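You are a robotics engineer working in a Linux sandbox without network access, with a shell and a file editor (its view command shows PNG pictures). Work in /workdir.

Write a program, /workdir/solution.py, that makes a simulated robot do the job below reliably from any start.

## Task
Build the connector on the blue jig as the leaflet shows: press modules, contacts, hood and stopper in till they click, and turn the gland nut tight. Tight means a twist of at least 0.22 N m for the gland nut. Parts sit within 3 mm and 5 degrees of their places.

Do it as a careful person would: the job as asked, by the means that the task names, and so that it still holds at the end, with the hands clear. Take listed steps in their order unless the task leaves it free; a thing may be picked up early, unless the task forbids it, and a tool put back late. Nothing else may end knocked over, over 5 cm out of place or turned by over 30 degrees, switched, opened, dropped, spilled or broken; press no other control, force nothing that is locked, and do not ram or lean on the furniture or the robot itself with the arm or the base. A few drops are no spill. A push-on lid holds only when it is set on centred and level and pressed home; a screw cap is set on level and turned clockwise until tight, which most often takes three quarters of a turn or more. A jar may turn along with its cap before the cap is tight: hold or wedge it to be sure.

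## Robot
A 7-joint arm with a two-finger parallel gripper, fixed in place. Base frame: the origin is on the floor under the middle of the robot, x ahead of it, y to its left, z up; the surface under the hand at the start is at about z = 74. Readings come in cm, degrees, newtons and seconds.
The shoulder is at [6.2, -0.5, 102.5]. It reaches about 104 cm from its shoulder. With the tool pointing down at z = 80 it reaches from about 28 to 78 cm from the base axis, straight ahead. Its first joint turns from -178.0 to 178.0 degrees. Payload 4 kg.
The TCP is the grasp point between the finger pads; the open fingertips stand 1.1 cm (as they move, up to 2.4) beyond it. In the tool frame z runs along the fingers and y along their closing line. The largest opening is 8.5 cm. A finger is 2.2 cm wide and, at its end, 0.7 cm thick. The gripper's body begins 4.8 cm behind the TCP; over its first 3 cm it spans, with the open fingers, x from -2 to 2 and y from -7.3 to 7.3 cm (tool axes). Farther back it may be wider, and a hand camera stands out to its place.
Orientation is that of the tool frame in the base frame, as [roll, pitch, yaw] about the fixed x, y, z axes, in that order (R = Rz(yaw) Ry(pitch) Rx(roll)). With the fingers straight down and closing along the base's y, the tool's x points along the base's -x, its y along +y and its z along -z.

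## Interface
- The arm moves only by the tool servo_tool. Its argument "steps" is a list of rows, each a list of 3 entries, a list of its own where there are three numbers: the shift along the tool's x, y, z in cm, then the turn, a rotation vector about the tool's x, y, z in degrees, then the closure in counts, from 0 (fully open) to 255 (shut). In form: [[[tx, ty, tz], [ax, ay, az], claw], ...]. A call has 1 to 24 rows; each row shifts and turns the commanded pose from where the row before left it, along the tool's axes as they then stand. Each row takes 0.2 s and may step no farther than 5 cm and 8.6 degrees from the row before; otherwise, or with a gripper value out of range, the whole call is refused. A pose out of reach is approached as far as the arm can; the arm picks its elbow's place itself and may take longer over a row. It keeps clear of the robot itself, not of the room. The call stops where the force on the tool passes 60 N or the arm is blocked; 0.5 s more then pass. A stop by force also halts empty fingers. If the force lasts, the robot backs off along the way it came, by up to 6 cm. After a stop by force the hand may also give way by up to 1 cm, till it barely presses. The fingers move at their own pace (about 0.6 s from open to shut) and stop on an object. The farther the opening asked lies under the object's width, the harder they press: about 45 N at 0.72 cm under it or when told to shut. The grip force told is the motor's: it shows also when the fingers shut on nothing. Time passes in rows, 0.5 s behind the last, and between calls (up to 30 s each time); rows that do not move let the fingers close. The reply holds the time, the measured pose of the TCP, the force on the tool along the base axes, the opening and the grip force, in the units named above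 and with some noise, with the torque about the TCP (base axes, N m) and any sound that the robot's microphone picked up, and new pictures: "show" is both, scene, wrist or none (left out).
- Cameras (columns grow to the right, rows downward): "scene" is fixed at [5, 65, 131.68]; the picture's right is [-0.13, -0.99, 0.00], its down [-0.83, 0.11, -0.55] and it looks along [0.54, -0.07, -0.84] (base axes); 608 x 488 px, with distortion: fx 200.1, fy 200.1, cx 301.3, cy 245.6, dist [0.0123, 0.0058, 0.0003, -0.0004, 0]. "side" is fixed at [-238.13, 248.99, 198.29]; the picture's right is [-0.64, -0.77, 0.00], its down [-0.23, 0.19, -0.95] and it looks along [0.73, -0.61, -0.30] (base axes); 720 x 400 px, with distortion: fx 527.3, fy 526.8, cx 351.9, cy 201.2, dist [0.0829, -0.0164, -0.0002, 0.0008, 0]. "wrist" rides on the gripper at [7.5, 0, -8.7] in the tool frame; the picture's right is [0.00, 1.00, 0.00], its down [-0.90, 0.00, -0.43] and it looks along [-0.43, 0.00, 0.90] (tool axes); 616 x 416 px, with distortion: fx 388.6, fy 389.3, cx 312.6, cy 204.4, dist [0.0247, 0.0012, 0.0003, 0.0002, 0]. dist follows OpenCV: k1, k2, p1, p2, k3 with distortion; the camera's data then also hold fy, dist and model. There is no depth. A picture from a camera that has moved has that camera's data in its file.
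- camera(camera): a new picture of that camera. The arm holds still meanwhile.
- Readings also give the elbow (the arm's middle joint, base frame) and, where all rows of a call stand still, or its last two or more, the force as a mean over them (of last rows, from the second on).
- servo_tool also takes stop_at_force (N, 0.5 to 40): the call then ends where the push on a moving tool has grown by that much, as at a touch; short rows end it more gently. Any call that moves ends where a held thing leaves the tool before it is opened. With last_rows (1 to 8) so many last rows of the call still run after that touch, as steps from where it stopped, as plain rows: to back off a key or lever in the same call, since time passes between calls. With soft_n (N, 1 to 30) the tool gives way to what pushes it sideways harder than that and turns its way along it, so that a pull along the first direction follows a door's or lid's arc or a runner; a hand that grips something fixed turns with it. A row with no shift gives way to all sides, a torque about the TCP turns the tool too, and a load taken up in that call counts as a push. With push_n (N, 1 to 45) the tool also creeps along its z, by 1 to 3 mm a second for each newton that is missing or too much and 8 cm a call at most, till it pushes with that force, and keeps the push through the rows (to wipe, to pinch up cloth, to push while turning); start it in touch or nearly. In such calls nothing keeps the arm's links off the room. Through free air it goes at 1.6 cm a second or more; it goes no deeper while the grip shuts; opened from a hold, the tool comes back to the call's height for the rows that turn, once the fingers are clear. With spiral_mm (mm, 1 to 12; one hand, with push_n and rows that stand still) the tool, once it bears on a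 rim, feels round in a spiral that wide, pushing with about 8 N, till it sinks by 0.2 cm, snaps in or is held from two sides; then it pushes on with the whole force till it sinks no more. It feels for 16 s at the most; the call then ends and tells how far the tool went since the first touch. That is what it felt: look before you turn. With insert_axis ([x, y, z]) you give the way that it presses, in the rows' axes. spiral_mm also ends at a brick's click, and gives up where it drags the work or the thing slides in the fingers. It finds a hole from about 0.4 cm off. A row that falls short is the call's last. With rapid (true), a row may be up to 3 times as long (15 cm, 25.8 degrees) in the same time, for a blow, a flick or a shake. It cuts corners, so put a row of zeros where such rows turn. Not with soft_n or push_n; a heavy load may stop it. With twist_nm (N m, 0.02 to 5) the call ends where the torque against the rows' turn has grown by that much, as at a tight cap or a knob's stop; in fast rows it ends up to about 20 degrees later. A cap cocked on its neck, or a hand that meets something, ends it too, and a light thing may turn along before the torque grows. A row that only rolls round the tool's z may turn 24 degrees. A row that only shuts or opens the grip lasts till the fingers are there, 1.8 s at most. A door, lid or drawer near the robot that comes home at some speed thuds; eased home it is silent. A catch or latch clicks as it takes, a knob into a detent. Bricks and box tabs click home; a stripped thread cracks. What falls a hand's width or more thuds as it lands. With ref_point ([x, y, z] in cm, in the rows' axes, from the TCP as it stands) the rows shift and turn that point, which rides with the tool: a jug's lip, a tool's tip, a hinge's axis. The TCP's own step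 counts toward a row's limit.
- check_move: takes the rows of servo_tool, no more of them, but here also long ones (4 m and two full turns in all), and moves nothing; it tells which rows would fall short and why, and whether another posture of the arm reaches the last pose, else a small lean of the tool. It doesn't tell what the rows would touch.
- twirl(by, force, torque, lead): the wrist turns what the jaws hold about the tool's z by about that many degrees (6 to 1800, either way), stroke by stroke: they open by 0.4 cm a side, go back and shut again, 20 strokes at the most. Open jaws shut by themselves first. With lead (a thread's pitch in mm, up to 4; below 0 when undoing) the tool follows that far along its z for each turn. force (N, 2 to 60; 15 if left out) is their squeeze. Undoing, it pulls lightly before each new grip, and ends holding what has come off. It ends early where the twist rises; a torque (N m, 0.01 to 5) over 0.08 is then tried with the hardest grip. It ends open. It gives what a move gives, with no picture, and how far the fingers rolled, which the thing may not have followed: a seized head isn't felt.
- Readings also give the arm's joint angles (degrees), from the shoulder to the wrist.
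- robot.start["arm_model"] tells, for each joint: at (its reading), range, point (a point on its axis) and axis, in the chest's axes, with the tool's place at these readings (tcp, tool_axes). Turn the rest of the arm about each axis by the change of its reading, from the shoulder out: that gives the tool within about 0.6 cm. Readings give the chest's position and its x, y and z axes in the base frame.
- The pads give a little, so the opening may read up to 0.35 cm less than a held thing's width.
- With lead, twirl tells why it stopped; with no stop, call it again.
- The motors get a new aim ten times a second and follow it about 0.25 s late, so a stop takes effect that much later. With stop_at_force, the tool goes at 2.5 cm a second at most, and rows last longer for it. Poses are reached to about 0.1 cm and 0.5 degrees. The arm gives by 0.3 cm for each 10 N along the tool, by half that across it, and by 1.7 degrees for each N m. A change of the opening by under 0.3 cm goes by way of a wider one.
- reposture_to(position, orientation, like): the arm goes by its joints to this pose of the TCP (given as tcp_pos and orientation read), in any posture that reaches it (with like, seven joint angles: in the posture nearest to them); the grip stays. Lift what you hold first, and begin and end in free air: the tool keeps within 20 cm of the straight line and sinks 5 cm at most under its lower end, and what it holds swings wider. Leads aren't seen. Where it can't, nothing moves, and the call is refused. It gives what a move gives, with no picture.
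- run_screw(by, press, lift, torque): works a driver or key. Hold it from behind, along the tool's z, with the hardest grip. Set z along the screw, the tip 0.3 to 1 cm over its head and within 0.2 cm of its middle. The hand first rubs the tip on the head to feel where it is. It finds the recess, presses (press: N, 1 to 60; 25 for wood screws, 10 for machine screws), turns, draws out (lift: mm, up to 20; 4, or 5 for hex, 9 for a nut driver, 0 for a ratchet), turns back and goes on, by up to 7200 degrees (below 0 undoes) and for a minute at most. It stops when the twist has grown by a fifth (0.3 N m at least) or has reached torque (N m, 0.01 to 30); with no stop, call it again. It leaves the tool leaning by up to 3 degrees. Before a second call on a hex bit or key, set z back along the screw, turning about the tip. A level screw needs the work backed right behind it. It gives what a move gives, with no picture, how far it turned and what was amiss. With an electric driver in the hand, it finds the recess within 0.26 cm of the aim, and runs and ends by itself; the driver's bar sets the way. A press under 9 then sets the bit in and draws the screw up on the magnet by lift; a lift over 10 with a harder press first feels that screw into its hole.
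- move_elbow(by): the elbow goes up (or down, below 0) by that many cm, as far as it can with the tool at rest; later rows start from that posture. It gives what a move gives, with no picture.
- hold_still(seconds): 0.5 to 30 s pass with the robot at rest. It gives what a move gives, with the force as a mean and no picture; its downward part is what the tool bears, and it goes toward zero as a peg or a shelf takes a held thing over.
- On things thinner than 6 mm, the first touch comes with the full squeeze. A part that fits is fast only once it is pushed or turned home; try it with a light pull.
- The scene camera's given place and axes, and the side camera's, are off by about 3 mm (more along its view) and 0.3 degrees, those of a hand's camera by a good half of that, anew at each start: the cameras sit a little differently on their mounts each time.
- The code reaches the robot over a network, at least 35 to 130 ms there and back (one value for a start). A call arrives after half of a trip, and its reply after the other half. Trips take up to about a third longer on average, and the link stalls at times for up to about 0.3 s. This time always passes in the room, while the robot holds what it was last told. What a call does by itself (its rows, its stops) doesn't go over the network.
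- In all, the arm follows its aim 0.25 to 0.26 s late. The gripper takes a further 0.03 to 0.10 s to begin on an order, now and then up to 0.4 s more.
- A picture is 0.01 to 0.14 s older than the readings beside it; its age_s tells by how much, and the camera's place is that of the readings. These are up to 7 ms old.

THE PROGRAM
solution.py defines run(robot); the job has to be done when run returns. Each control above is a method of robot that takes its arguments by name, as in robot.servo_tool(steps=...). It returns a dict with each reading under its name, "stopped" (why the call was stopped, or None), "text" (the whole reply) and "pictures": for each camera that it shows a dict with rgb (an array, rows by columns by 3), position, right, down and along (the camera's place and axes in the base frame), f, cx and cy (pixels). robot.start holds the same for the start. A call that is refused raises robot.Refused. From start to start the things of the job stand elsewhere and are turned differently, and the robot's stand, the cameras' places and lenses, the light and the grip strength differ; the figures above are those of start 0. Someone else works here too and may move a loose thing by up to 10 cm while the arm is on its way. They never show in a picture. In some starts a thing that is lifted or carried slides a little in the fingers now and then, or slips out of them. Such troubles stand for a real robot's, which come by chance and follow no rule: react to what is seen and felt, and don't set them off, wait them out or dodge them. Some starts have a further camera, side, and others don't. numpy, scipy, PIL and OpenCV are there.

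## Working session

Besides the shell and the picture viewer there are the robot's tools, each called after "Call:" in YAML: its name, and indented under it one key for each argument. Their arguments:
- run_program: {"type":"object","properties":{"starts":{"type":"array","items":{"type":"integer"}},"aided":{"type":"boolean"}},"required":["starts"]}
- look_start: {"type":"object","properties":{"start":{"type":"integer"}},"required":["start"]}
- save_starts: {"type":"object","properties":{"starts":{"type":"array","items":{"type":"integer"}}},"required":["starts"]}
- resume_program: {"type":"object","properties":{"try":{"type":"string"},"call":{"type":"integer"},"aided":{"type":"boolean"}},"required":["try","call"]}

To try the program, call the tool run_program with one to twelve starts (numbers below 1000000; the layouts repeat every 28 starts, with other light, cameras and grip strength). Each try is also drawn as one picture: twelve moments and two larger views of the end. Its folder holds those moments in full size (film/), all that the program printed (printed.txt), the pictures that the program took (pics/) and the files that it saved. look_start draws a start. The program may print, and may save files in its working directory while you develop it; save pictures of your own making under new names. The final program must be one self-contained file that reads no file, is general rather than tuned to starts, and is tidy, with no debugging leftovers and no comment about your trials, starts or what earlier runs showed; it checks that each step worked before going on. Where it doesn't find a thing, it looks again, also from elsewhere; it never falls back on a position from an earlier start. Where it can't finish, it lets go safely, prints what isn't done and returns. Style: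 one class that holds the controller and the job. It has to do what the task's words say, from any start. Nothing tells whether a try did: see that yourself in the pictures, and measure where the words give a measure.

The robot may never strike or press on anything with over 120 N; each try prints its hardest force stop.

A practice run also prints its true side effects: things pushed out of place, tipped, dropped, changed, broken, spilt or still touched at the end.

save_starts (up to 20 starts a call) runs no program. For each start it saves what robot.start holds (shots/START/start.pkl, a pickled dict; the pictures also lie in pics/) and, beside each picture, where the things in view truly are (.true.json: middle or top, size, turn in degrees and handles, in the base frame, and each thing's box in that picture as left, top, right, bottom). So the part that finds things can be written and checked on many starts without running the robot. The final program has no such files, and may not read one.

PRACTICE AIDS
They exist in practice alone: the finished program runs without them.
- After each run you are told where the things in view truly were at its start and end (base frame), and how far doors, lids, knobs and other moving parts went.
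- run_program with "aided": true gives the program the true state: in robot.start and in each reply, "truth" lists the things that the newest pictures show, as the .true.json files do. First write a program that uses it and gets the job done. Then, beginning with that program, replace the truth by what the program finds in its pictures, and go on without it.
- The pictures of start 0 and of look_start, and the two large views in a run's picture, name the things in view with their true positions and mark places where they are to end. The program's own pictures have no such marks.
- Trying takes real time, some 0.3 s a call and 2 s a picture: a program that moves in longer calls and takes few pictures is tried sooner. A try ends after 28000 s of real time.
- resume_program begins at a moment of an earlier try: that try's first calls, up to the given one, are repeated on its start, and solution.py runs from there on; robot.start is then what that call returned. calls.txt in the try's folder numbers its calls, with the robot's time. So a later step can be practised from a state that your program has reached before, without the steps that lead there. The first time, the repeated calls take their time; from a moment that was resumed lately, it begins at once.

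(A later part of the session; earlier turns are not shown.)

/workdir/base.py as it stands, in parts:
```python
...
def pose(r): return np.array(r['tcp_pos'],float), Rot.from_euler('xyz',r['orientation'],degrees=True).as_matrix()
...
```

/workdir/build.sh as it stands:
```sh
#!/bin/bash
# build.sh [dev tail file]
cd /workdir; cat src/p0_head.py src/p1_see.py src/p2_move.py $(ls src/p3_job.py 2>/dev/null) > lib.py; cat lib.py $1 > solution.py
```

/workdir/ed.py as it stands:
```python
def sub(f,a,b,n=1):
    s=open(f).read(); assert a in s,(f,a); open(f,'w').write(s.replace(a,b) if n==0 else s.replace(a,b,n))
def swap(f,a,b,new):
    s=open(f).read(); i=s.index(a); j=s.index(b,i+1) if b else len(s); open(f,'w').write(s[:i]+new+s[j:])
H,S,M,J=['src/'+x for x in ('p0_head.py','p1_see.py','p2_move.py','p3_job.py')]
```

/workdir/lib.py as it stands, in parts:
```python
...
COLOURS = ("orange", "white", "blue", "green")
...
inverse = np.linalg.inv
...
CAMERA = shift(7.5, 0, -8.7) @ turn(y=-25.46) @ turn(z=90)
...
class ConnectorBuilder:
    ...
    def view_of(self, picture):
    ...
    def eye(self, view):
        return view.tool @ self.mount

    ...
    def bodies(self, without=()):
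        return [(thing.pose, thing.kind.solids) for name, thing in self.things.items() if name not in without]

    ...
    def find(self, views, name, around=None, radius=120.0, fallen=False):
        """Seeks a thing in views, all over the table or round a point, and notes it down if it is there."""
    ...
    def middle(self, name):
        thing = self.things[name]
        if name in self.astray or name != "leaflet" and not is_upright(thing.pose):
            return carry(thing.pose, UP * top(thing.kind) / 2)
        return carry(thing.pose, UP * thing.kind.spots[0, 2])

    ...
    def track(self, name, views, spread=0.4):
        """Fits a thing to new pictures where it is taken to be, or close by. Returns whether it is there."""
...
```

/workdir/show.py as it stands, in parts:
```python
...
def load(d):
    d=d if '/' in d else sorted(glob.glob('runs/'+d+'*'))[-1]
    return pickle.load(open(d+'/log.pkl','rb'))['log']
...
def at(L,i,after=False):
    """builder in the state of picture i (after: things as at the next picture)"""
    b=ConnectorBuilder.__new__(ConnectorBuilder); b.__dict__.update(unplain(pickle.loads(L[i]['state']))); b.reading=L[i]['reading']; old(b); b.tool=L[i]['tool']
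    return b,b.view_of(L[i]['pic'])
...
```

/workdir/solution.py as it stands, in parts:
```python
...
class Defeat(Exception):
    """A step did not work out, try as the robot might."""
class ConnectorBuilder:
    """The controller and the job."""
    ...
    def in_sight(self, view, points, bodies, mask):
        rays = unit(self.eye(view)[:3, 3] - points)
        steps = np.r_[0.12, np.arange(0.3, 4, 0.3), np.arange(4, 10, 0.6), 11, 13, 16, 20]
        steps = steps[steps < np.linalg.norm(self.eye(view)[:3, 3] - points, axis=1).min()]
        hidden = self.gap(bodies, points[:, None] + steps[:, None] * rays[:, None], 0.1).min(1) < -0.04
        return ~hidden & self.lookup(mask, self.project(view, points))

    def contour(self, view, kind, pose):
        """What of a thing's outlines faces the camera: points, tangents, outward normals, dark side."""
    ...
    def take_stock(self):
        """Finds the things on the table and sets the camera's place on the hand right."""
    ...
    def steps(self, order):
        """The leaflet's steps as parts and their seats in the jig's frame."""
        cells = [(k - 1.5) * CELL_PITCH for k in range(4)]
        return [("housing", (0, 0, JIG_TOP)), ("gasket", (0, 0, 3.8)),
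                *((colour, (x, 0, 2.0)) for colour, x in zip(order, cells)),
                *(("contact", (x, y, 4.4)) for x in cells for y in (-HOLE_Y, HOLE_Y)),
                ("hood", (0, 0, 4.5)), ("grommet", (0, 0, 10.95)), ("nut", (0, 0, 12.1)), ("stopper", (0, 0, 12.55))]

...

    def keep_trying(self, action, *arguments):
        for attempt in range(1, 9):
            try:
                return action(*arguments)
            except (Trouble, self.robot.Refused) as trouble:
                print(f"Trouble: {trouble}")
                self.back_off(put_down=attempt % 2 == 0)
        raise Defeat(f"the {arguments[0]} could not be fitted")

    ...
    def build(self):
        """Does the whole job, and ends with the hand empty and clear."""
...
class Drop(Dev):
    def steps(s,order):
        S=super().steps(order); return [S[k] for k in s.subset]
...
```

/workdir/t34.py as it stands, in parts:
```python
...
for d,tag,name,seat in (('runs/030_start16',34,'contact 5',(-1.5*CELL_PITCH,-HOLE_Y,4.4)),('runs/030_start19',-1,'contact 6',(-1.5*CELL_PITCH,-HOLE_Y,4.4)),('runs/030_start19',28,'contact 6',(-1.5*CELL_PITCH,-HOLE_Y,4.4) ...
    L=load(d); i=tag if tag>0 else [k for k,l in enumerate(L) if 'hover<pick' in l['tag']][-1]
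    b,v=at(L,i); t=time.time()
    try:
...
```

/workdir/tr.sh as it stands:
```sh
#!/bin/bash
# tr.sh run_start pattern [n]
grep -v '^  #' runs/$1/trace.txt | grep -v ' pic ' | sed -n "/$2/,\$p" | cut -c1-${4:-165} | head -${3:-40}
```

```bash
cd /workdir && cat > final_tail.py <<'E'


def run(robot):
    ConnectorBuilder(robot).build()
E
./build.sh final_tail.py; python - <<'E'
import ast,re
s=open('/workdir/solution.py').read(); t=ast.parse(s)
defs=[n.name for n in ast.walk(t) if isinstance(n,(ast.FunctionDef,ast.ClassDef))]
names=[x.id for n in t.body if isinstance(n,ast.Assign) for g in n.targets for x in ast.walk(g) if isinstance(x,ast.Name)]
for d in defs+names:
    if len(re.findall(r'\b'+d+r'\b',s))<2: print('unused',d)
print(max(len(l) for l in s.split('\n')), len(s.split('\n')))
for f in ast.walk(t):
    if isinstance(f,ast.FunctionDef):
        st={x.id for x in ast.walk(f) if isinstance(x,ast.Name) and isinstance(x.ctx,ast.Store)}|{a.arg for a in f.args.args}
        ld={x.id for x in ast.walk(f) if isinstance(x,ast.Name) and isinstance(x.ctx,ast.Load)}
        u=st-ld-{'_','self'}
        if u: print(f.name,u)
print([l.strip() for l in s.split('\n') if re.search(r'open\(|pickle|truth|debug|trial|start \d',l)])
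E
tail -22 solution.py
```

```text
unused run
unused __init__
120 1771
silhouettes {'score'}
['trial = SimpleNamespace(**{**vars(view), "tool": pose})', 'points, _, outward, _ = self.contour(trial, jig.kind, jig.pose)', 'return self.in_sight(trial, points + 0.06 * outward, self.bodies(), view.free).sum()']
            except (Trouble, self.robot.Refused):
                self.back_off(put_down=False)

    def build(self):
        """Does the whole job, and ends with the hand empty and clear."""
        steps = self.steps(COLOURS)
        try:
            steps = self.steps(self.take_stock())
            while len(self.fitted) < len(steps):
                self.keep_trying(self.do_step, *steps[len(self.fitted)])
            print("The connector is built.")
        except (Trouble, Defeat, self.robot.Refused) as trouble:
            print(f"Giving up: {trouble}. Not fitted:", ", ".join(name for name, _ in steps[len(self.fitted):]))
        self.back_off(put_down=True)
        if self.held:
            self.lower(self.tool, -self.height(self.tool), 3, 0.3)
            self.let_go()
        self.line(self.raised(self.tool, 10), 1.5)


def run(robot):
    ConnectorBuilder(robot).build()
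```

```bash
cd /workdir && python - <<'E'
exec(open('ed.py').read())
sub(J,'trial = Simple','moved = Simple'); sub(J,'self.contour(trial,','self.contour(moved,'); sub(J,'self.in_sight(trial,','self.in_sight(moved,')
sub(J,'''        raise Defeat(f"the {arguments[0]} could not be fitted")''','''        raise Defeat("the step fails again and again")''')
sub(J,'''    def keep_trying(self, action, *arguments):
''','''    def keep_trying(self, action, *arguments):
        """Runs an action; after a mishap it backs off and runs it anew."""
''')
sub(J,'self.steps(self.take_stock())','self.steps(self.keep_trying(self.take_stock))')
sub(J,'except (Trouble, Defeat, self.robot.Refused) as trouble:\n            print(f"Giving up: {trouble}.','except Defeat as defeat:\n            print(f"Giving up: {defeat}.')
E
./build.sh final_tail.py; python -c "
import ast;ast.parse(open('/workdir/solution.py').read())"; cp solution.py final_v1.py; tail -48 solution.py
```

```text
            self.insert(seat)
        self.make_fast(name, seat)

    def keep_trying(self, action, *arguments):
        """Runs an action; after a mishap it backs off and runs it anew."""
        for attempt in range(1, 9):
            try:
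                return action(*arguments)
            except (Trouble, self.robot.Refused) as trouble:
                print(f"Trouble: {trouble}")
                self.back_off(put_down=attempt % 2 == 0)
        raise Defeat("the step fails again and again")

    def back_off(self, put_down):
        """Draws the hand up after a mishap, and notes a part that has left it."""
        if self.held and not self.holds():
            name = self.held.name
            self.let_go()
            self.things[name].pose[2, 3] = self.table_z + self.floor(name, self.things[name].pose[:3, 3])
            self.astray.add(name)
        elif not self.held and self.claw == 255 and self.reading["grip_width"] > 0.3:
            self.open_to(min(self.reading["grip_width"] + 1, 8.5))
        self.line(shift(z=np.clip(14 - self.height(self.tool), 0, 5)) @ self.tool, 1.0)
        if self.held and put_down:
            try:
                self.put_down()
            except (Trouble, self.robot.Refused):
                self.back_off(put_down=False)

    def build(self):
        """Does the whole job, and ends with the hand empty and clear."""
        steps = self.steps(COLOURS)
        try:
            steps = self.steps(self.keep_trying(self.take_stock))
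            while len(self.fitted) < len(steps):
                self.keep_trying(self.do_step, *steps[len(self.fitted)])
            print("The connector is built.")
        except Defeat as defeat:
            print(f"Giving up: {defeat}. Not fitted:", ", ".join(name for name, _ in steps[len(self.fitted):]))
        self.back_off(put_down=True)
        if self.held:
            self.lower(self.tool, -self.height(self.tool), 3, 0.3)
            self.let_go()
        self.line(self.raised(self.tool, 10), 1.5)


def run(robot):
    ConnectorBuilder(robot).build()
```

Call:
run_program:
  starts: [84,85,86,87,88,89,90,91,92,93,94,95]

```text
start 84: the program ran to its end; ended at 826 s after 397 calls; force stops 0; side effects: none; picture: runs/038_start84/film.png
truly, at the start (base frame, cm): connector jig middle [26.9, 32.9, 75.4], turned 102.0 degrees; connector housing middle [67.9, 18.7, 78.1], turned -35.0 degrees; housing gasket middle [62.9, 11.7, 76.5], turned -35.0 degrees; rubber grommet middle [6.6, 64.7, 78.0], turned -43.0 degrees; orange module middle [17.7, 61.3, 79.0], turned -43.0 degrees; power contact middle [-0.6, 57.1, 76.7], turned -43.0 degrees; power contact middle [3.0, 60.9, 76.7], turned -43.0 degrees; white module middle [10.2, 68.5, 79.0], turned -43.0 degrees; power contact middle [3.2, 53.6, 76.7], turned -43.0 degrees; power contact middle [6.8, 57.4, 76.7], turned -43.0 degrees; blue module middle [21.5, 57.8, 79.0], turned -43.0 degrees; power contact middle [7.0, 50.0, 76.7], turned -43.0 degrees; power contact middle [10.6, 53.8, 76.7], turned -43.0 degrees; green module middle [13.9, 64.9, 79.0], turned -43.0 degrees; power contact middle [10.8, 46.4, 76.7], turned -43.0 degrees; power contact middle [14.4, 50.2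, 76.7], turned -43.0 degrees
truly, at the end (base frame, cm): connector jig middle [27.0, 32.9, 75.4], turned 102.0 degrees; connector housing middle [27.0, 32.9, 77.3], turned 103.0 degrees; housing gasket middle [27.0, 32.9, 78.1], turned 103.0 degrees; white module middle [27.3, 31.4, 78.3], turned -77.0 degrees; blue module middle [26.6, 34.4, 78.3], turned -78.0 degrees; connector hood middle [27.0, 32.9, 82.5], turned 103.0 degrees; gland nut middle [27.0, 32.9, 86.8], turned 149.0 degrees; gland stopper middle [27.0, 32.9, 87.9], turned -180.0 degrees; connector leaflet middle [47.3, 47.3, 87.3], turned -45.0 degrees; connector parts block middle [10.5, 57.5, 75.6], turned -44.0 degrees
truly, parts that move: door turns from 0 (shut) to 100 (open) degrees: 0 at the start, 0 to 0 on the way, 0 at the end
The connector is built.

start 85: the program ran to its end; ended at 806 s after 409 calls; force stops 0; side effects: none; picture: runs/038_start85/film.png
truly, at the start (base frame, cm): connector jig middle [25.8, 29.8, 75.4], turned -22.0 degrees; connector housing middle [60.7, 1.2, 78.1], turned -43.0 degrees; housing gasket middle [54.9, -5.1, 76.5], turned -43.0 degrees; orange module middle [18.3, 48.3, 79.0], turned 12.0 degrees; white module middle [12.7, 62.6, 79.0], turned -45.0 degrees; blue module middle [20.9, 55.8, 79.0], turned -135.0 degrees; green module middle [16.4, 59.0, 79.0], turned -45.0 degrees; connector hood middle [66.6, 7.5, 80.2], turned -43.0 degrees; gland nut middle [14.6, 53.5, 78.0], turned -45.0 degrees; connector leaflet middle [46.2, 39.0, 87.3], turned -44.0 degrees; connector shell rest middle [60.7, 1.2, 75.1], turned -43.0 degrees
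truly, at the end (base frame, cm): connector jig middle [25.8, 29.8, 75.4], turned -22.0 degrees; connector housing middle [25.8, 29.8, 77.3], turned -22.0 degrees; housing gasket middle [25.9, 29.8, 78.1], turned -22.0 degrees; orange module middle [21.4, 31.6, 78.3], turned -22.0 degrees; white module middle [24.3, 30.4, 78.3], turned 158.0 degrees; blue module middle [27.3, 29.2, 78.3], turned 158.0 degrees; green module middle [30.2, 28.0, 78.3], turned 158.0 degrees; connector hood middle [25.8, 29.8, 82.5], turned -22.0 degrees; gland nut middle [25.8, 29.8, 86.8], turned -79.0 degrees; gland stopper middle [25.8, 29.8, 87.9], turned 35.0 degrees; connector leaflet middle [46.2, 39.0, 87.3], turned -44.0 degrees; connector parts block middle [12.6, 51.6, 75.6], turned -44.0 degrees
The connector is built.

start 86: the program ran to its end; ended at 874 s after 418 calls; force stops 0; side effects: none; picture: runs/038_start86/film.png
truly, at the start (base frame, cm): connector jig middle [30.6, 32.9, 75.4], turned 18.0 degrees; connector housing middle [72.2, 8.5, 78.1], turned -36.0 degrees; housing gasket middle [67.2, 1.6, 76.5], turned -36.0 degrees; rubber grommet middle [21.1, 66.4, 78.0], turned -49.0 degrees; orange module middle [29.0, 65.6, 79.0], turned -89.0 degrees; power contact middle [13.3, 59.5, 76.7], turned -49.0 degrees; power contact middle [17.2, 63.0, 76.7], turned -49.0 degrees; white module middle [25.0, 69.8, 79.0], turned -49.0 degrees; power contact middle [16.7, 55.6, 76.7], turned -49.0 degrees; power contact middle [20.6, 59.0, 76.7], turned -49.0 degrees; blue module middle [35.3, 58.1, 79.0], turned -49.0 degrees; power contact middle [20.1, 51.7, 76.7], turned -49.0 degrees; green module middle [28.4, 55.5, 79.0], turned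 -135.0 degrees; connector hood middle [77.3, 15.5, 80.2], turned -36.0 degrees; gland nut middle [26.2, 60.5, 78.0], turned -49.0 degrees; gland stopper middle [11.2, 41.4, 75.3], turned -132.0 degrees
truly, at the end (base frame, cm): connector jig middle [30.6, 33.0, 75.4], turned 18.0 degrees; connector housing middle [30.6, 33.0, 77.3], turned 18.0 degrees; housing gasket middle [30.6, 33.0, 78.1], turned 19.0 degrees; orange module middle [26.1, 31.5, 78.3], turned -161.0 degrees; white module middle [29.1, 32.5, 78.3], turned -161.0 degrees; blue module middle [32.1, 33.5, 78.3], turned -162.0 degrees; green module middle [35.1, 34.5, 78.3], turned -162.0 degrees; connector hood middle [30.6, 33.0, 82.5], turned 18.0 degrees; gland nut middle [30.6, 33.0, 86.8], turned -105.0 degrees; gland stopper middle [30.6, 33.0, 87.9], turned -176.0 degrees; connector leaflet middle [54.4, 40.2, 87.3], turned -45.0 degrees; connector parts block middle [24.1, 58.8, 75.6], turned -49.0 degrees
The connector is built.

start 87: the program ran to its end; ended at 951 s after 466 calls; force stops 0; side effects: none; picture: runs/038_start87/film.png
truly, at the start (base frame, cm): connector jig middle [44.8, 32.4, 75.4], turned -97.0 degrees; connector housing middle [60.9, 18.6, 76.5], turned 22.0 degrees; housing gasket middle [68.3, 5.3, 76.5], turned -47.0 degrees; rubber grommet middle [23.1, 68.7, 78.0], turned -45.0 degrees; orange module middle [34.2, 65.0, 79.0], turned -45.0 degrees; power contact middle [19.5, 65.0, 76.7], turned -45.0 degrees; white module middle [26.8, 72.4, 79.0], turned -45.0 degrees; power contact middle [19.5, 57.6, 76.7], turned -45.0 degrees; power contact middle [23.2, 61.3, 76.7], turned -45.0 degrees; blue module middle [37.9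, 61.4, 79.0], turned -45.0 degrees; power contact middle [23.2, 53.9, 76.7], turned -45.0 degrees; power contact middle [26.9, 57.6, 76.7], turned -45.0 degrees; green module middle [30.5, 68.7, 79.0], turned -45.0 degrees; power contact middle [26.9, 50.3, 76.7], turned -45.0 degrees; power contact middle [30.6, 54.0, 76.7], turned -45.0 degrees; connector hood middle [80.9, 17.0, 80.2], turned -47.0 degrees
truly, at the end (base frame, cm): connector jig middle [44.8, 32.5, 75.4], turned -97.0 degrees; connector housing middle [44.8, 32.4, 77.3], turned -97.0 degrees; white module middle [45.0, 34.0, 78.3], turned -97.0 degrees; blue module middle [44.6, 30.9, 78.3], turned -97.0 degrees; green module middle [44.2, 27.8, 78.3], turned -97.0 degrees; connector hood middle [44.8, 32.4, 82.5], turned 83.0 degrees; gland nut middle [44.8, 32.4, 86.8], turned -94.0 degrees; gland stopper middle [15.0, 53.1, 74.8], turned -169.0 degrees; connector parts block middle [26.7, 61.2, 75.6], turned -45.0 degrees
Trouble: the fingers touched something beside the stopper
Trouble: the fingers touched something beside the stopper
Trouble: the fingers did not shut on the stopper
Trouble: the fingers did not shut on the stopper
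Trouble: the fingers did not shut on the stopper
Trouble: the fingers did not shut on the stopper
Trouble: the fingers did not shut on the stopper
Trouble: the fingers did not shut on the stopper
Giving up: the step fails again and again. Not fitted: stopper

start 88: the program ran to its end; ended at 904 s after 434 calls; force stops 0; side effects: none; picture: runs/038_start88/film.png
truly, at the start (base frame, cm): connector jig middle [45.0, 17.3, 75.4], turned 14.0 degrees; connector housing middle [70.9, 6.6, 78.1], turned -54.0 degrees; housing gasket middle [63.9, 1.6, 76.5], turned -54.0 degrees; orange module middle [26.3, 55.1, 79.0], turned -44.0 degrees; white module middle [18.8, 62.3, 79.0], turned -44.0 degrees; blue module middle [27.3, 47.9, 79.0], turned -133.0 degrees; green module middle [22.6, 58.7, 79.0], turned -44.0 degrees; connector hood middle [77.9, 11.7, 80.2], turned -54.0 degrees; gland nut middle [20.8, 53.2, 78.0], turned -44.0 degrees; connector leaflet middle [54.3, 40.0, 87.3], turned -46.0 degrees; connector parts block middle [19.0, 51.3, 75.6], turned -44.0 degrees
truly, at the end (base frame, cm): connector jig middle [45.0, 17.3, 75.4], turned 14.0 degrees; connector housing middle [45.0, 17.3, 77.3], turned 14.0 degrees; housing gasket middle [44.9, 17.3, 78.1], turned 14.0 degrees; orange module middle [40.4, 16.1, 78.3], turned -166.0 degrees; white module middle [43.5, 16.9, 78.3], turned -166.0 degrees; blue module middle [46.5, 17.7, 78.3], turned -166.0 degrees; green module middle [49.6, 18.4, 78.3], turned -166.0 degrees; connector hood middle [45.0, 17.3, 82.5], turned 15.0 degrees; gland nut middle [45.0, 17.3, 86.8], turned -104.0 degrees; gland stopper middle [45.0, 17.3, 87.9], turned 110.0 degrees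; connector leaflet middle [54.3, 40.0, 87.3], turned -46.0 degrees; connector shell rest middle [70.9, 6.6, 75.1], turned -54.0 degrees
The connector is built.

start 89: the program ran to its end; ended at 931 s after 424 calls; force stops 0; side effects: none; picture: runs/038_start89/film.png
truly, at the start (base frame, cm): connector jig middle [33.1, 40.3, 75.4], turned -44.0 degrees; connector housing middle [70.3, 20.3, 78.1], turned -32.0 degrees; housing gasket middle [65.7, 13.0, 76.5], turned -32.0 degrees; rubber grommet middle [9.6, 71.4, 78.0], turned -41.0 degrees; orange module middle [20.9, 68.4, 79.0], turned -41.0 degrees; power contact middle [2.8, 63.6, 76.7], turned -41.0 degrees; power contact middle [6.2, 67.5, 76.7], turned -41.0 degrees; white module middle [13.0, 75.3, 79.0], turned -41.0 degrees; power contact middle [6.7, 60.2, 76.7], turned -41.0 degrees; power contact middle [10.1, 64.1, 76.7], turned -41.0 degrees; blue module middle [19.1, 62.2, 79.0], turned 51.0 degrees; power contact middle [10.6, 56.7, 76.7], turned -41.0 degrees; power contact middle [14.0, 60.6, 76.7], turned -41.0 degrees; green module middle [17.0, 71.9, 79.0], turned -41.0 degrees; power contact middle [14.5, 53.3, 76.7], turned -41.0 degrees; power contact middle [17.9, 57.2, 76.7], turned -41.0 degrees
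truly, at the end (base frame, cm): connector jig middle [33.1, 40.3, 75.4], turned -44.0 degrees; connector housing middle [33.1, 40.3, 77.3], turned -44.0 degrees; housing gasket middle [33.1, 40.4, 78.1], turned 136.0 degrees; white module middle [32.0, 41.4, 78.3], turned -44.0 degrees; blue module middle [34.2, 39.2, 78.3], turned 136.0 degrees; green module middle [36.5, 37.0, 78.3], turned -44.0 degrees; connector hood middle [33.1, 40.3, 82.5], turned 136.0 degrees; gland nut middle [33.1, 40.3, 86.8], turned -69.0 degrees; gland stopper middle [33.1, 40.3, 87.9], turned 97.0 degrees; connector leaflet middle [49.7, 52.0, 87.3], turned -44.0 degrees; connector parts block middle [13.8, 64.3, 75.6], turned -41.0 degrees
The connector is built.

start 90: the program ran to its end; ended at 1560 s after 730 calls; force stops 0; side effects: none; picture: runs/038_start90/film.png
truly, at the start (base frame, cm): connector jig middle [37.3, 32.6, 75.4], turned -140.0 degrees; connector housing middle [49.9, 15.7, 75.9], turned 73.0 degrees; housing gasket middle [69.3, 3.7, 76.5], turned -38.0 degrees; rubber grommet middle [16.7, 60.8, 78.0], turned -47.0 degrees; orange module middle [27.6, 56.8, 79.0], turned -47.0 degrees; power contact middle [9.1, 53.7, 76.7], turned -47.0 degrees; power contact middle [12.9, 57.3, 76.7], turned -47.0 degrees; white module middle [20.5, 64.4, 79.0], turned -47.0 degrees; power contact middle [12.6, 49.9, 76.7], turned -47.0 degrees; power contact middle [16.4, 53.5, 76.7], turned -47.0 degrees; blue module middle [31.1, 53.0, 79.0], turned -47.0 degrees; power contact middle [16.2, 46.1, 76.7], turned -47.0 degrees; power contact middle [20.0, 49.7, 76.7], turned -47.0 degrees; green module middle [24.0, 60.6, 79.0],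 turned -47.0 degrees; power contact middle [19.8, 42.3, 76.7], turned -47.0 degrees; power contact middle [23.6, 45.9, 76.7], turned -47.0 degrees
truly, at the end (base frame, cm): connector jig middle [37.3, 32.6, 75.4], turned -140.0 degrees; connector housing middle [37.3, 32.6, 77.3], turned -139.0 degrees; housing gasket middle [37.3, 32.6, 78.1], turned 41.0 degrees; orange module middle [40.9, 35.7, 78.3], turned -139.0 degrees; white module middle [38.5, 33.7, 78.3], turned -139.0 degrees; blue module middle [36.1, 31.6, 78.3], turned -139.0 degrees; green module middle [33.7, 29.6, 78.3], turned -139.0 degrees; connector hood middle [37.3, 32.6, 82.5], turned 40.0 degrees; gland nut middle [37.3, 32.6, 86.8], turned -95.0 degrees; gland stopper middle [37.3, 32.6, 87.9], turned -128.0 degrees; connector leaflet middle [57.9, 43.7, 87.3], turned -45.0 degrees; connector parts block middle [20.1, 53.3, 75.6], turned -47.0 degrees
The first module does not click: turning the housing round.
Trouble: stopped on the way: stopped in row 2: the held thing left the tool; the commanded pose is now the measured one
Trouble: stopped on the way: stopped in row 6: the held thing left the tool; the commanded pose is now the measured one
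Trouble: stopped on the way: stopped in row 3: the held thing left the tool; the commanded pose is now the measured one
The first module does not click: turning the housing round.
The connector is built.

start 91: the program ran to its end; ended at 882 s after 403 calls; force stops 0; side effects: none; picture: runs/038_start91/film.png
truly, at the start (base frame, cm): connector jig middle [41.2, 6.3, 75.4], turned 74.0 degrees; connector housing middle [55.4, -24.5, 78.1], turned -85.0 degrees; housing gasket middle [46.9, -25.2, 76.5], turned -85.0 degrees; orange module middle [57.8, 43.4, 79.0], turned -90.0 degrees; white module middle [57.7, 53.8, 79.0], turned -90.0 degrees; blue module middle [57.8, 38.2, 79.0], turned -90.0 degrees; green module middle [57.8, 48.6, 79.0], turned -90.0 degrees; connector hood middle [64.0, -23.8, 80.2], turned -85.0 degrees; gland nut middle [52.6, 46.0, 78.0], turned -90.0 degrees; connector leaflet middle [61.6, 11.6, 87.3], turned -86.0 degrees; connector shell rest middle [55.4, -24.5, 75.1], turned -85.0 degrees
truly, at the end (base frame, cm): connector jig middle [41.2, 6.3, 75.4], turned 74.0 degrees; connector housing middle [41.2, 6.3, 77.3], turned 74.0 degrees; housing gasket middle [41.3, 6.4, 78.1], turned 74.0 degrees; orange module middle [39.9, 1.8, 78.3], turned -106.0 degrees; white module middle [40.8, 4.8, 78.3], turned -106.0 degrees; blue module middle [41.7, 7.8, 78.3], turned -107.0 degrees; green module middle [42.5, 10.9, 78.3], turned -106.0 degrees; connector hood middle [41.2, 6.3, 82.5], turned 74.0 degrees; gland nut middle [41.2, 6.3, 86.8], turned -135.0 degrees; gland stopper middle [41.2, 6.3, 87.9], turned -178.0 degrees; connector leaflet middle [61.6, 11.6, 87.3], turned -86.0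 degrees; connector shell rest middle [55.4, -24.5, 75.1], turned -85.0 degrees
The connector is built.

start 92: the program ran to its end; ended at 1403 s after 625 calls; force stops 0; side effects: none; picture: runs/038_start92/film.png
truly, at the start (base frame, cm): connector jig middle [45.5, 24.7, 75.4], turned -147.0 degrees; connector housing middle [66.4, 7.7, 78.1], turned -38.0 degrees; housing gasket middle [61.1, 1.0, 76.5], turned -38.0 degrees; orange module middle [24.6, 61.6, 79.0], turned -43.0 degrees; white module middle [17.0, 68.7, 79.0], turned -43.0 degrees; blue module middle [25.9, 55.8, 79.0], turned -140.0 degrees; green module middle [20.8, 65.1, 79.0], turned -43.0 degrees; connector hood middle [75.7, 20.2, 78.0], turned -46.0 degrees; gland nut middle [19.1, 59.6, 78.0], turned -43.0 degrees; connector shell rest middle [66.4, 7.7, 75.1], turned -38.0 degrees
truly, at the end (base frame, cm): connector jig middle [45.5, 24.7, 75.4], turned -146.0 degrees; connector housing middle [45.5, 24.7, 77.3], turned -146.0 degrees; housing gasket middle [45.5, 24.7, 78.1], turned 34.0 degrees; orange module middle [49.4, 27.4, 78.3], turned -146.0 degrees; white module middle [46.8, 25.6, 78.3], turned -146.0 degrees; blue module middle [44.2, 23.9, 78.3], turned -146.0 degrees; green module middle [41.5, 22.1, 78.3], turned -146.0 degrees; connector hood middle [45.5, 24.7, 82.5], turned 34.0 degrees; gland nut middle [45.5, 24.7, 86.8], turned -98.0 degrees; gland stopper middle [45.5, 24.7, 87.9], turned 6.0 degrees; connector leaflet middle [54.4, 47.3, 87.3], turned -45.0 degrees; connector shell rest middle [66.4, 7.7, 75.1], turned -38.0 degrees
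truly, parts that move: door turns from 0 (shut) to 100 (open) degrees: 0 at the start, 0 to 0 on the way, 0 at the end
Trouble: stopped on the way: stopped in row 17: the held thing left the tool; the commanded pose is now the measured one
Trouble: stopped on the way: stopped in row 11: the held thing left the tool; the commanded pose is now the measured one
Trouble: the contact 4 does not go in
Trouble: the contact 4 does not go in
Trouble: stopped on the way: stopped in row 20: the held thing left the tool; the commanded pose is now the measured one
The connector is built.

start 93: the program ran to its end; ended at 881 s after 429 calls; force stops 0; side effects: none; picture: runs/038_start93/film.png
truly, at the start (base frame, cm): connector jig middle [38.8, 22.8, 75.4], turned -52.0 degrees; connector housing middle [67.9, 12.0, 78.1], turned -38.0 degrees; housing gasket middle [62.6, 5.2, 76.5], turned -38.0 degrees; rubber grommet middle [16.8, 70.8, 78.0], turned -48.0 degrees; orange module middle [27.6, 66.5, 79.0], turned -48.0 degrees; power contact middle [12.9, 67.4, 76.7], turned -48.0 degrees; white module middle [20.7, 74.3, 79.0], turned -48.0 degrees; power contact middle [12.5, 60.0, 76.7], turned -48.0 degrees; power contact middle [16.3, 63.5, 76.7], turned -48.0 degrees; blue module middle [31.0, 62.6, 79.0], turned -48.0 degrees; power contact middle [15.9, 56.1, 76.7], turned -48.0 degrees; power contact middle [19.8, 59.6, 76.7], turned -48.0 degrees; green module middle [24.1, 70.4, 79.0], turned -48.0 degrees; power contact middle [19.4, 52.3, 76.7], turned -48.0 degrees; power contact middle [23.2, 55.7, 76.7], turned -48.0 degrees; connector hood middle [73.1, 18.8, 80.2], turned -38.0 degrees
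truly, at the end (base frame, cm): connector jig middle [38.8, 22.8, 75.4], turned -52.0 degrees; connector housing middle [38.8, 22.9, 77.3], turned -52.0 degrees; housing gasket middle [38.8, 22.8, 78.1], turned -52.0 degrees; orange module middle [35.9, 26.6, 78.3], turned -52.0 degrees; white module middle [37.9, 24.1, 78.3], turned 128.0 degrees; blue module middle [39.8, 21.6, 78.3], turned 128.0 degrees; green module middle [41.7, 19.1, 78.3], turned 128.0 degrees; connector hood middle [38.8, 22.9, 82.5], turned -52.0 degrees; gland nut middle [38.8, 22.9, 86.8], turned -100.0 degrees; gland stopper middle [38.8, 22.9, 87.9], turned -98.0 degrees; connector leaflet middle [52.2, 45.9, 87.3], turned -44.0 degrees; connector shell rest middle [67.9, 12.0, 75.1], turned -38.0 degrees
The connector is built.

start 94: the program ran to its end; ended at 862 s after 429 calls; force stops 0; side effects: none; picture: runs/038_start94/film.png
truly, at the start (base frame, cm): connector jig middle [37.2, -3.8, 75.4], turned 120.0 degrees; connector housing middle [46.5, -30.2, 78.1], turned -101.0 degrees; housing gasket middle [38.1, -28.6, 76.5], turned -101.0 degrees; orange module middle [50.5, 36.1, 79.0], turned -101.0 degrees; white module middle [52.5, 46.3, 79.0], turned -101.0 degrees; blue module middle [49.4, 31.0, 79.0], turned -101.0 degrees; green module middle [51.5, 41.2, 79.0], turned -101.0 degrees; power contact middle [39.2, 33.1, 76.7], turned -101.0 degrees; connector hood middle [62.6, -36.7, 78.7], turned 118.0 degrees; gland nut middle [45.9, 39.7, 78.0], turned -101.0 degrees; gland stopper middle [43.0, 10.5, 75.3], turned 28.0 degrees; connector leaflet middle [61.9, 5.0, 87.3], turned -90.0 degrees
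truly, at the end (base frame, cm): connector jig middle [37.2, -3.8, 75.4], turned 120.0 degrees; connector housing middle [37.2, -3.8, 77.3], turned 120.0 degrees; housing gasket middle [37.2, -3.9, 78.1], turned -60.0 degrees; orange module middle [39.6, -7.9, 78.3], turned 120.0 degrees; white module middle [38.0, -5.2, 78.3], turned 120.0 degrees; blue module middle [36.4, -2.4, 78.3], turned 120.0 degrees; green module middle [34.9, 0.3, 78.3], turned 120.0 degrees; connector hood middle [37.2, -3.8, 82.5], turned 120.0 degrees; gland nut middle [37.2, -3.8, 86.8], turned -161.0 degrees; gland stopper middle [37.2, -3.8, 87.9], turned 13.0 degrees; connector leaflet middle [61.9, 5.0, 87.3], turned -90.0 degrees; connector shell rest middle [46.5, -30.2, 75.1], turned -101.0 degrees
The connector is built.

start 95: the program ran to its end; ended at 831 s after 400 calls; force stops 0; side effects: none; picture: runs/038_start95/film.png
truly, at the start (base frame, cm): connector jig middle [31.5, 38.5, 75.4], turned -45.0 degrees; connector housing middle [59.2, 15.6, 78.1], turned -54.0 degrees; housing gasket middle [52.3, 10.5, 76.5], turned -54.0 degrees; orange module middle [17.3, 71.6, 79.0], turned -43.0 degrees; white module middle [9.7, 78.7, 79.0], turned -43.0 degrees; blue module middle [15.6, 65.9, 79.0], turned -107.0 degrees; green module middle [13.5, 75.2, 79.0], turned -43.0 degrees; connector hood middle [75.8, 21.2, 78.5], turned 109.0 degrees; connector shell rest middle [59.2, 15.6, 75.1], turned -54.0 degrees; connector leaflet middle [43.6, 50.8, 87.3], turned -44.0 degrees
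truly, at the end (base frame, cm): connector jig middle [31.5, 38.6, 75.4], turned -45.0 degrees; connector housing middle [31.5, 38.6, 77.3], turned -45.0 degrees; housing gasket middle [31.5, 38.6, 78.1], turned 135.0 degrees; orange module middle [28.1, 41.9, 78.3], turned -45.0 degrees; white module middle [30.4, 39.7, 78.3], turned -45.0 degrees; blue module middle [32.6, 37.5, 78.3], turned -45.0 degrees; green module middle [34.8, 35.2, 78.3], turned -45.0 degrees; connector hood middle [31.5, 38.6, 82.5], turned 135.0 degrees; gland nut middle [31.5, 38.6, 86.8], turned -86.0 degrees; gland stopper middle [31.5, 38.6, 87.9], turned -177.0 degrees; connector leaflet middle [43.6, 50.8, 87.3], turned -44.0 degrees
The connector is built.
```

```bash
cd /workdir && ls runs/038_start87/pics | wc -l; ls runs/038_start87/pics | tail -40 | tr '\n' ' '; cat mont.py; tail -5 runs/038_start87/calls.txt; cat runs/038_start87/pics/$(ls runs/038_start87/pics | grep json | tail -1) | head -c 700; ls runs | grep -E 'start(3|31|59)$'; for r in runs/03*_start{3,59}; do ./tr.sh ${r#runs/} 'CK stopper' 4; done
```

```text
150
327_wrist.json 327_wrist.png 335_wrist.json 335_wrist.png 341_wrist.json 341_wrist.png 352_wrist.json 352_wrist.png 361_wrist.json 361_wrist.png 439_wrist.json 439_wrist.png 441_wrist.json 441_wrist.png 443_wrist.json 443_wrist.png 445_wrist.json 445_wrist.png 451_wrist.json 451_wrist.png 456_wrist.json 456_wrist.png 465_wrist.json 465_wrist.png 467_wrist.json 467_wrist.png 469_wrist.json 469_wrist.png 479_wrist.json 479_wrist.png 486_wrist.json 486_wrist.png 494_wrist.json 494_wrist.png 497_wrist.json 497_wrist.png 499_wrist.json 499_wrist.png 507_wrist.json 507_wrist.png import sys,cv2,numpy as np
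def mont(files,out,cols=3,scale=1.0,labels=None):
    ims=[cv2.imread(f) if isinstance(f,str) else f for f in files]
    h=max(i.shape[0] for i in ims); w=max(i.shape[1] for i in ims)
    rows=(len(ims)+cols-1)//cols
    M=np.zeros((rows*h,cols*w,3),np.uint8)
    for k,i in enumerate(ims):
        i=i.copy()
        if labels: cv2.putText(i,str(labels[k]),(5,20),0,0.7,(0,0,255),2)
        M[k//cols*h:k//cols*h+i.shape[0],k%cols*w:k%cols*w+i.shape[1]]=i
    if scale!=1: M=cv2.resize(M,None,fx=scale,fy=scale,interpolation=cv2.INTER_AREA if scale<1 else cv2.INTER_CUBIC)
    cv2.imwrite(out,M)
if __name__=='__main__':
    mont(sys.argv[4:],sys.argv[1],int(sys.argv[2]),float(sys.argv[3]),[f.split('/')[-1][:12] for f in sys.argv[4:]])
462 945.0 s servo_tool
463 946.0 s servo_tool
464 947.1 s servo_tool
465 948.9 s servo_tool
466 950.9 s servo_tool
{"position": [10.95, 60.47, 89.96], "right": [0.865, 0.5017, -0.0013], "down": [0.4529, -0.7797, 0.4324], "along": [0.2159, -0.3746, -0.9017], "f": 388.6, "cx": 312.6, "cy": 204.4, "fy": 389.3, "dist": [0.0247, 0.0012, 0.0003, 0.0002, 0], "model": "radial", "age_s": 0.103}015_start3
027_start3
028_start3
034_start59
== CK stopper call 392 t=849.5 cpu=145
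 plan stopper (1.8, 1.1) yaw 45 lean 0 roll 0 tight 0 slant 0 cost 0.02 cpu 0
 track stopper True m0.96 s0.68 [-0.01  0.    0.    0.    0.    0.  ] [ 8.21 55.44 75.3 ] err [0.01 0.04 0.  ] yaw 0.0 tilt 0.0/0
 hold m0.91 s0.43 [-0.02 -0.01 -0.13  0.   -0.46  0.  ] moved [-0.04 -0.01 -0.13] -0.5 [44.76 32.52 92.22] err [0.06 0.12 0.22] yaw 0.0 tilt 0.8/1grep: runs/03*_start3/trace.txt: No such file or directory
```

```bash
cd /workdir/runs/038_start87/pics && python /workdir/mont.py /workdir/tmp/a.png 4 0.78 $(ls *.png | tail -15); cd /workdir; python - <<'E'
import json,glob
for f in sorted(glob.glob('/workdir/runs/038_start87/pics/*.json'))[-15:]:
    j=json.load(open(f)); print(f[-14:-11],j['position'],[round(x,2) for x in j['along']])
E
grep -n camera runs/038_start87/calls.txt | tail -15 | tr '\n' ';'
```

```text
439 [8.29, 63.22, 89.93] [0.0, -0.43, -0.9]
441 [8.15, 55.9, 98.35] [-0.01, -0.09, -1.0]
443 [14.58, 55.06, 98.54] [-0.01, -0.1, -1.0]
445 [16.68, 62.11, 89.9] [-0.11, -0.41, -0.9]
451 [18.83, 62.05, 90.08] [-0.21, -0.38, -0.9]
456 [20.32, 60.86, 89.95] [-0.3, -0.3, -0.9]
465 [10.18, 50.25, 89.86] [0.31, 0.31, -0.9]
467 [15.44, 55.79, 98.42] [-0.01, -0.09, -1.0]
469 [15.04, 61.98, 89.87] [-0.0, -0.44, -0.9]
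479 [21.97, 56.69, 90.0] [-0.41, -0.11, -0.9]
486 [21.39, 58.49, 90.11] [-0.37, -0.22, -0.9]
494 [9.25, 50.88, 89.99] [0.38, 0.22, -0.9]
497 [16.0, 55.05, 98.37] [-0.02, -0.09, -1.0]
499 [7.94, 54.03, 90.15] [0.43, -0.0, -0.9]
507 [10.95, 60.47, 89.96] [0.22, -0.37, -0.9]
395:395 820.9 s camera;397:397 823.3 s camera;399:399 825.2 s camera;401:401 827.8 s camera;406:406 836.3 s camera;411:411 845.0 s camera;420:420 862.9 s camera;422:422 869.0 s camera;424:424 872.8 s camera;433:433 887.2 s camera;440:440 898.9 s camera;448:448 915.4 s camera;450:450 920.8 s camera;452:452 927.1 s camera;460:460 942.0 s camera;
```

View /workdir/tmp/a.png

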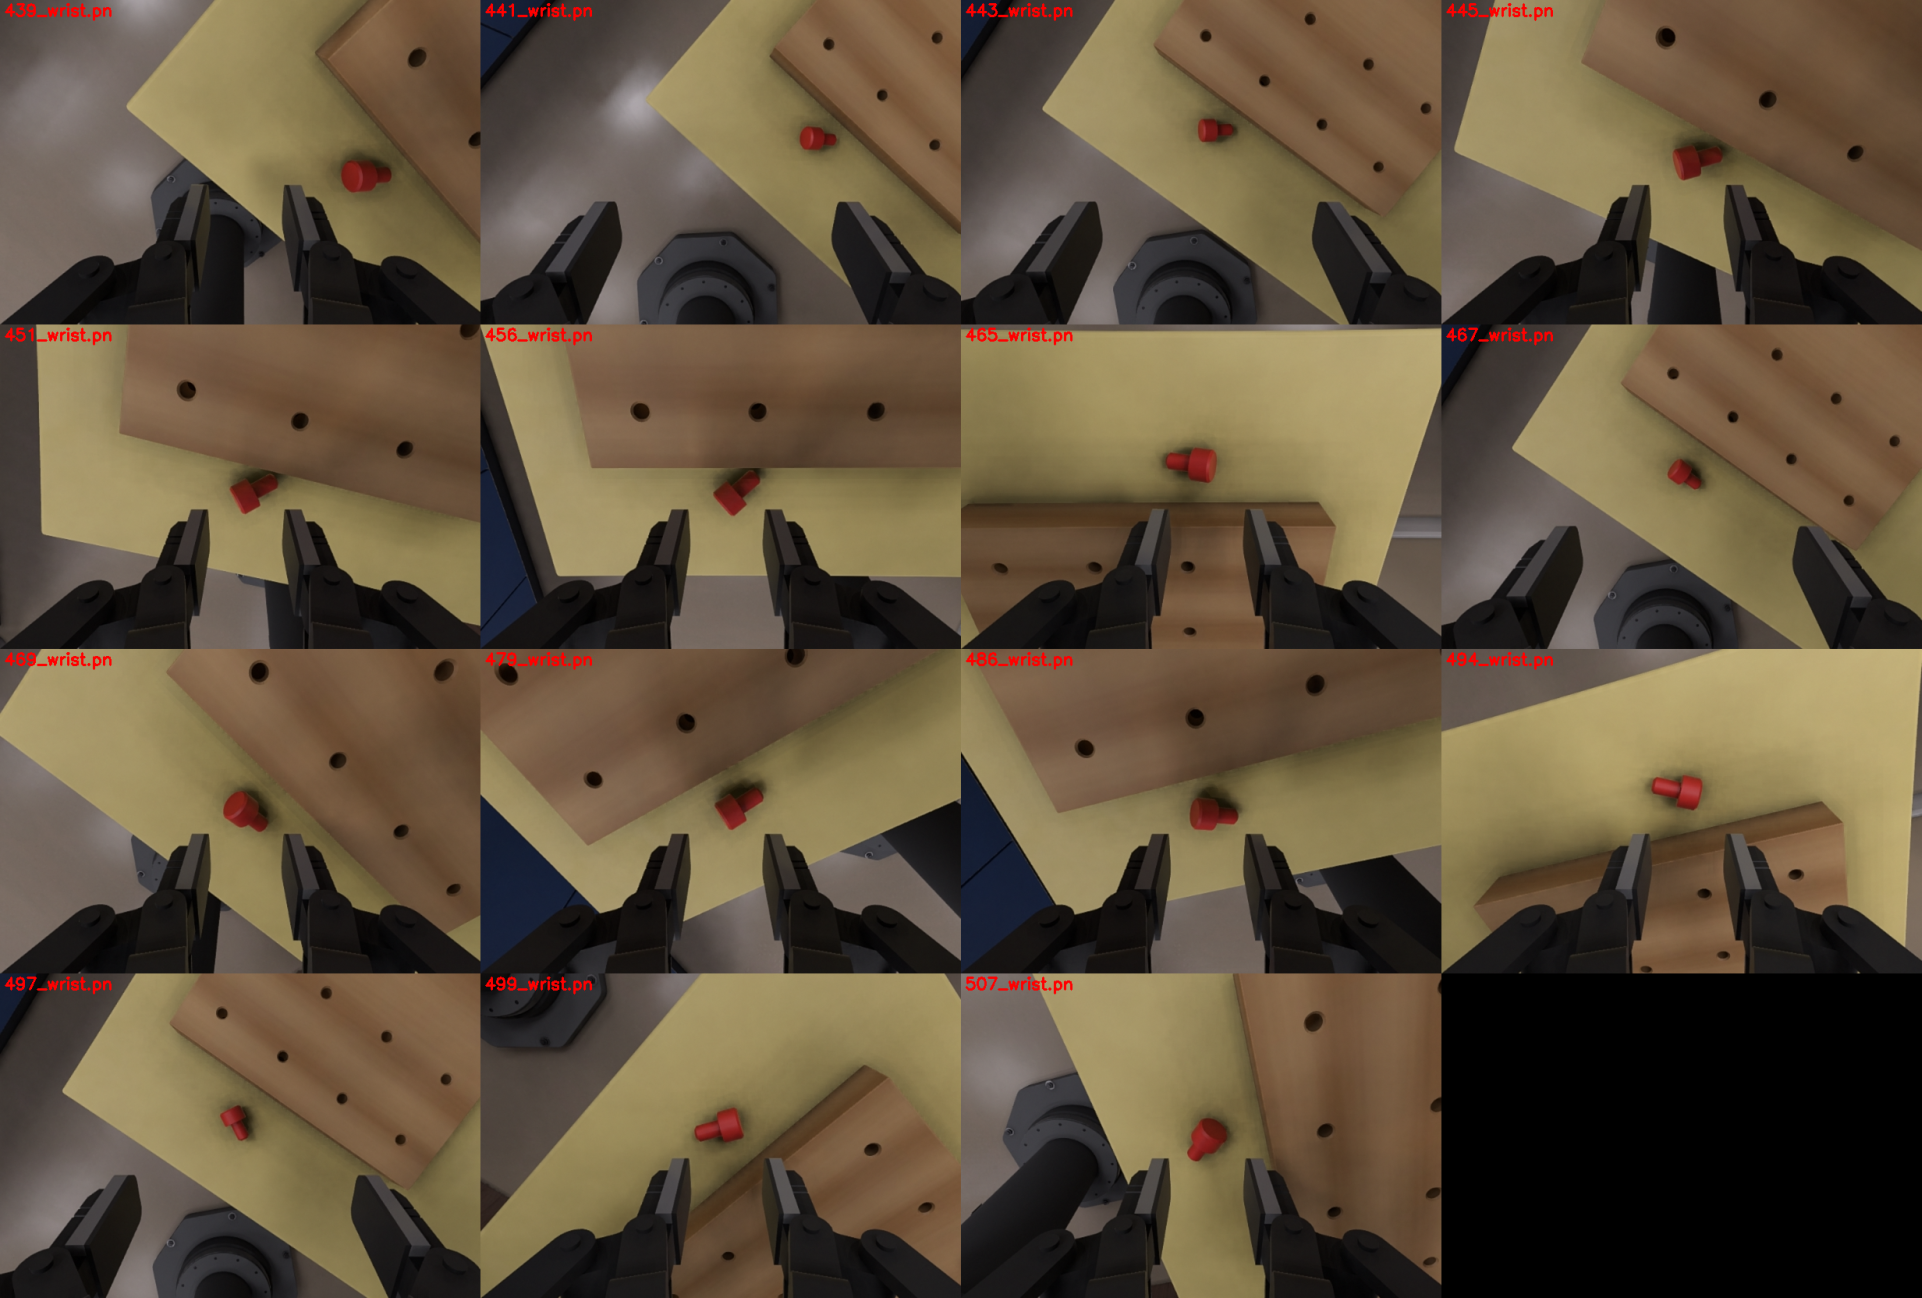

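```bash
cd /workdir && export OMP_NUM_THREADS=1 OPENBLAS_NUM_THREADS=1; cat > t50.py <<'E'
from show import *
import json,re,collections
def pic(b,f,opening):
    j=json.load(open(f[:-4]+'.json')); j['rgb']=cv2.imread(f)[...,::-1].copy()
    E=np.eye(4); E[:3,:3]=np.array([j['right'],j['down'],j['along']]).T; E[:3,3]=j['position']
    b.tool=E@inverse(CAMERA); b.reading={'grip_width':opening}; return b.view_of(j)
if __name__=='__main__':
  L=load('runs/034_start59'); i=[k for k,l in enumerate(L) if l['tag'].startswith('stopper')][0]
  b,v=at(L,i); b.mount=CAMERA
  fit=b.fit
  def f(*a,**k):
      b.last=fit(*a,**k); return b.last
  b.fit=f
  for n,w in ((441,8.5),(443,8.5),(445,3.2),(451,3.2),(456,3.2),(465,3.2),(467,8.5),(469,3.2),(479,3.2),(486,3.2),(494,3.2),(497,8.5),(499,3.2),(507,3.2)):
    v=pic(b,f'runs/038_start87/pics/{n}_wrist.png',w)
    if w>8: r=b.find([v],'stopper',b.middle('stopper'),14); print(n,'find',r,b.things['stopper'].score.round(2),b.things['stopper'].pose[:3,3].round(1))
    else:
        r=b.track('stopper',[v]); t=b.things['stopper']; m=fit([v],[(t.kind,t.pose)],np.zeros(6),b.bodies(['stopper']),(2,)).match; print(n,'track',r,m.round(2),t.pose[:3,3].round(1))
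  S=collections.defaultdict(list); F=collections.defaultdict(list)
  for d in glob.glob('runs/03[2-7]_*'):
    T=open(d+'/trace.txt').read()
    for n,m,rest in re.findall(r'hover<pick\n track (\w+)[ \d]* True m(\S+)(.*)',T):
        if 'tilt 0.0' in rest: S[n if n not in COLOURS else 'module'].append(float(m))
    for n,m,rest in re.findall(r'looks\n find (\w+)[ \d]* True (\S+)(.*)',T):
        if 'tilt 0.0' in rest: F[n].append(float(m))
  for n,m in S.items(): print('track',n,len(m),np.sort(m)[:7],np.median(m))
  for n,m in F.items(): print('find',n,len(m),np.sort(m)[:7],np.median(m))
E
python t50.py
```

```text
441 find True 0.81 [14.4 55.1 74. ]
443 find True 0.67 [14.8 55.  74. ]
445 track True 0.54 [15.2 55.7 74. ]
451 track True 0.59 [15.4 55.7 74. ]
456 track True 0.62 [15.7 55.7 74. ]
465 track False 0.06 [15.7 55.7 74. ]
467 find True 0.81 [15.2 54.7 74. ]
469 track True 0.7 [14.9 55.3 74. ]
479 track True 0.52 [15.2 54.6 74. ]
486 track True 0.62 [15.6 54.9 74. ]
494 track False 0.33 [15.6 54.9 74. ]
497 find True 0.62 [15.5 54.2 74. ]
499 track True 0.6 [14.5 54.  74. ]
507 track True 0.66 [14.7 54.4 74. ]
track housing 65 [0.72 0.73 0.76 0.78 0.79 0.8  0.8 ] 0.89
track gasket 49 [0.56 0.58 0.64 0.65 0.65 0.65 0.68] 0.84
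track module 154 [0.78 0.78 0.79 0.8  0.81 0.82 0.82] 0.93
track contact 283 [0.74 0.74 0.74 0.74 0.74 0.76 0.76] 0.85
track hood 31 [0.51 0.67 0.68 0.69 0.72 0.73 0.74] 0.8
track grommet 39 [0.95 0.96 0.96 0.96 1.   1.   1.  ] 1.0
track nut 27 [0.7  0.72 0.72 0.72 0.72 0.74 0.74] 0.78
track stopper 29 [0.91 0.92 0.92 0.92 0.96 0.96 0.96] 1.0
find housing 63 [0.8  0.81 0.82 0.82 0.83 0.84 0.84] 0.9
find hood 24 [0.57 0.72 0.76 0.77 0.79 0.82 0.84] 0.88
find blue 6 [0.91 0.92 0.94 0.98 0.99 1.  ] 0.96
find green 2 [0.76 0.88] 0.8200000000000001
find jig 2 [0.57 0.79] 0.6799999999999999
find white 2 [1. 1.] 1.0
find nut 6 [0.76 0.9  0.96 1.   1.   1.  ] 0.98
find block 1 [0.92] 0.92
find orange 1 [0.98] 0.98
```

```bash
cd /workdir && python - <<'E'
import glob,re
for d in sorted(glob.glob('runs/0[23]*_*')):
    try: T=open(d+'/trace.txt').read()
    except: continue
    if 'INJECT' in T: continue
    for m in re.finditer(r'hover<pick\n track (\w+[ \d]*) False m(\S+).*?\] (\[[^\]]*\]) ?(err \[[^\]]*\])?',T):
        rest=T[m.end():]; f=re.search(r' find (.*)',rest)
        print(d[5:],m.group(1),m.group(2),m.group(4),'->',f.group(1)[:90] if f else '')
E
```

```text
030_start6 housing 0.24 err [-0.81 -5.01 -0.04] -> housing True 0.89 [50.96 22.86 75.86] err [-0.04 -0.04 -0.04] yaw -0.3 tilt 0.0/0
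032_start33 blue 0.15 err [ 0.42  0.82 -2.7 ] -> blue True 0.92 [19.05 62.17 78.99] err [-0.05 -0.03 -0.01] yaw 0.5 tilt 0.0/0
032_start33 green 0.10 err [ 4.58 -2.45  0.  ] -> green True 0.76 [12.36 74.33 78.99] err [-0.04  0.03 -0.01] yaw -0.4 tilt 0.0/0
032_start38 blue 0.32 err [ 0.21  0.23 -2.7 ] -> blue True 1.00 [49.41 31.05 78.97] err [ 0.01  0.05 -0.03] yaw -0.2 tilt 0.0/0
032_start53 white 0.29 err [-0.08  1.68 -2.7 ] -> white True 1.00 [12.26 78.06 78.98] err [ 0.06  0.06 -0.02] yaw -0.2 tilt 0.0/0
034_start58 blue 0.09 err [ 3.71 -4.2   0.  ] -> blue True 0.99 [31.51 62.14 78.96] err [ 0.01  0.04 -0.04] yaw -0.1 tilt 0.0/0
034_start59 housing 0.15 err [6.89 0.11 0.68] -> housing True 0.94 [53.99 18.51 75.85] err [-0.01  0.01 -0.05] yaw 0.1 tilt 0.0/0
034_start68 nut 0.13 err [4.79 1.25 0.  ] -> nut True 0.76 [ 4.99 67.29 77.99] err [-0.01 -0.01 -0.01] yaw -0.0 tilt 0.0/0
034_start72 blue 0.15 err [5.83 3.67 0.  ] -> blue True 0.91 [21.44 56.31 78.95] err [-0.06 -0.09 -0.05] yaw -0.6 tilt 0.0/0
034_start73 nut 0.00 err [5.44 0.6  0.  ] -> nut True 0.90 [ 5.43 53.28 78.  ] err [ 0.03 -0.02 -0.  ] yaw -0.0 tilt 0.0/0
035_start71 stopper 0.00 None -> stopper True 0.65 [41.08 29.89 74.77]
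035_start80 orange 0.19 err [ 0.42  0.27 -2.7 ] -> orange True 0.98 [54.73 25.66 78.97] err [-0.07 -0.04 -0.03] yaw 0.2 tilt 0.0/0
035_start82 nut 0.00 err [-6.34 -1.31  0.  ] -> nut True 0.96 [26.08 56.99 77.96] err [-0.02 -0.01 -0.04] yaw -0.0 tilt 0.0/0
```

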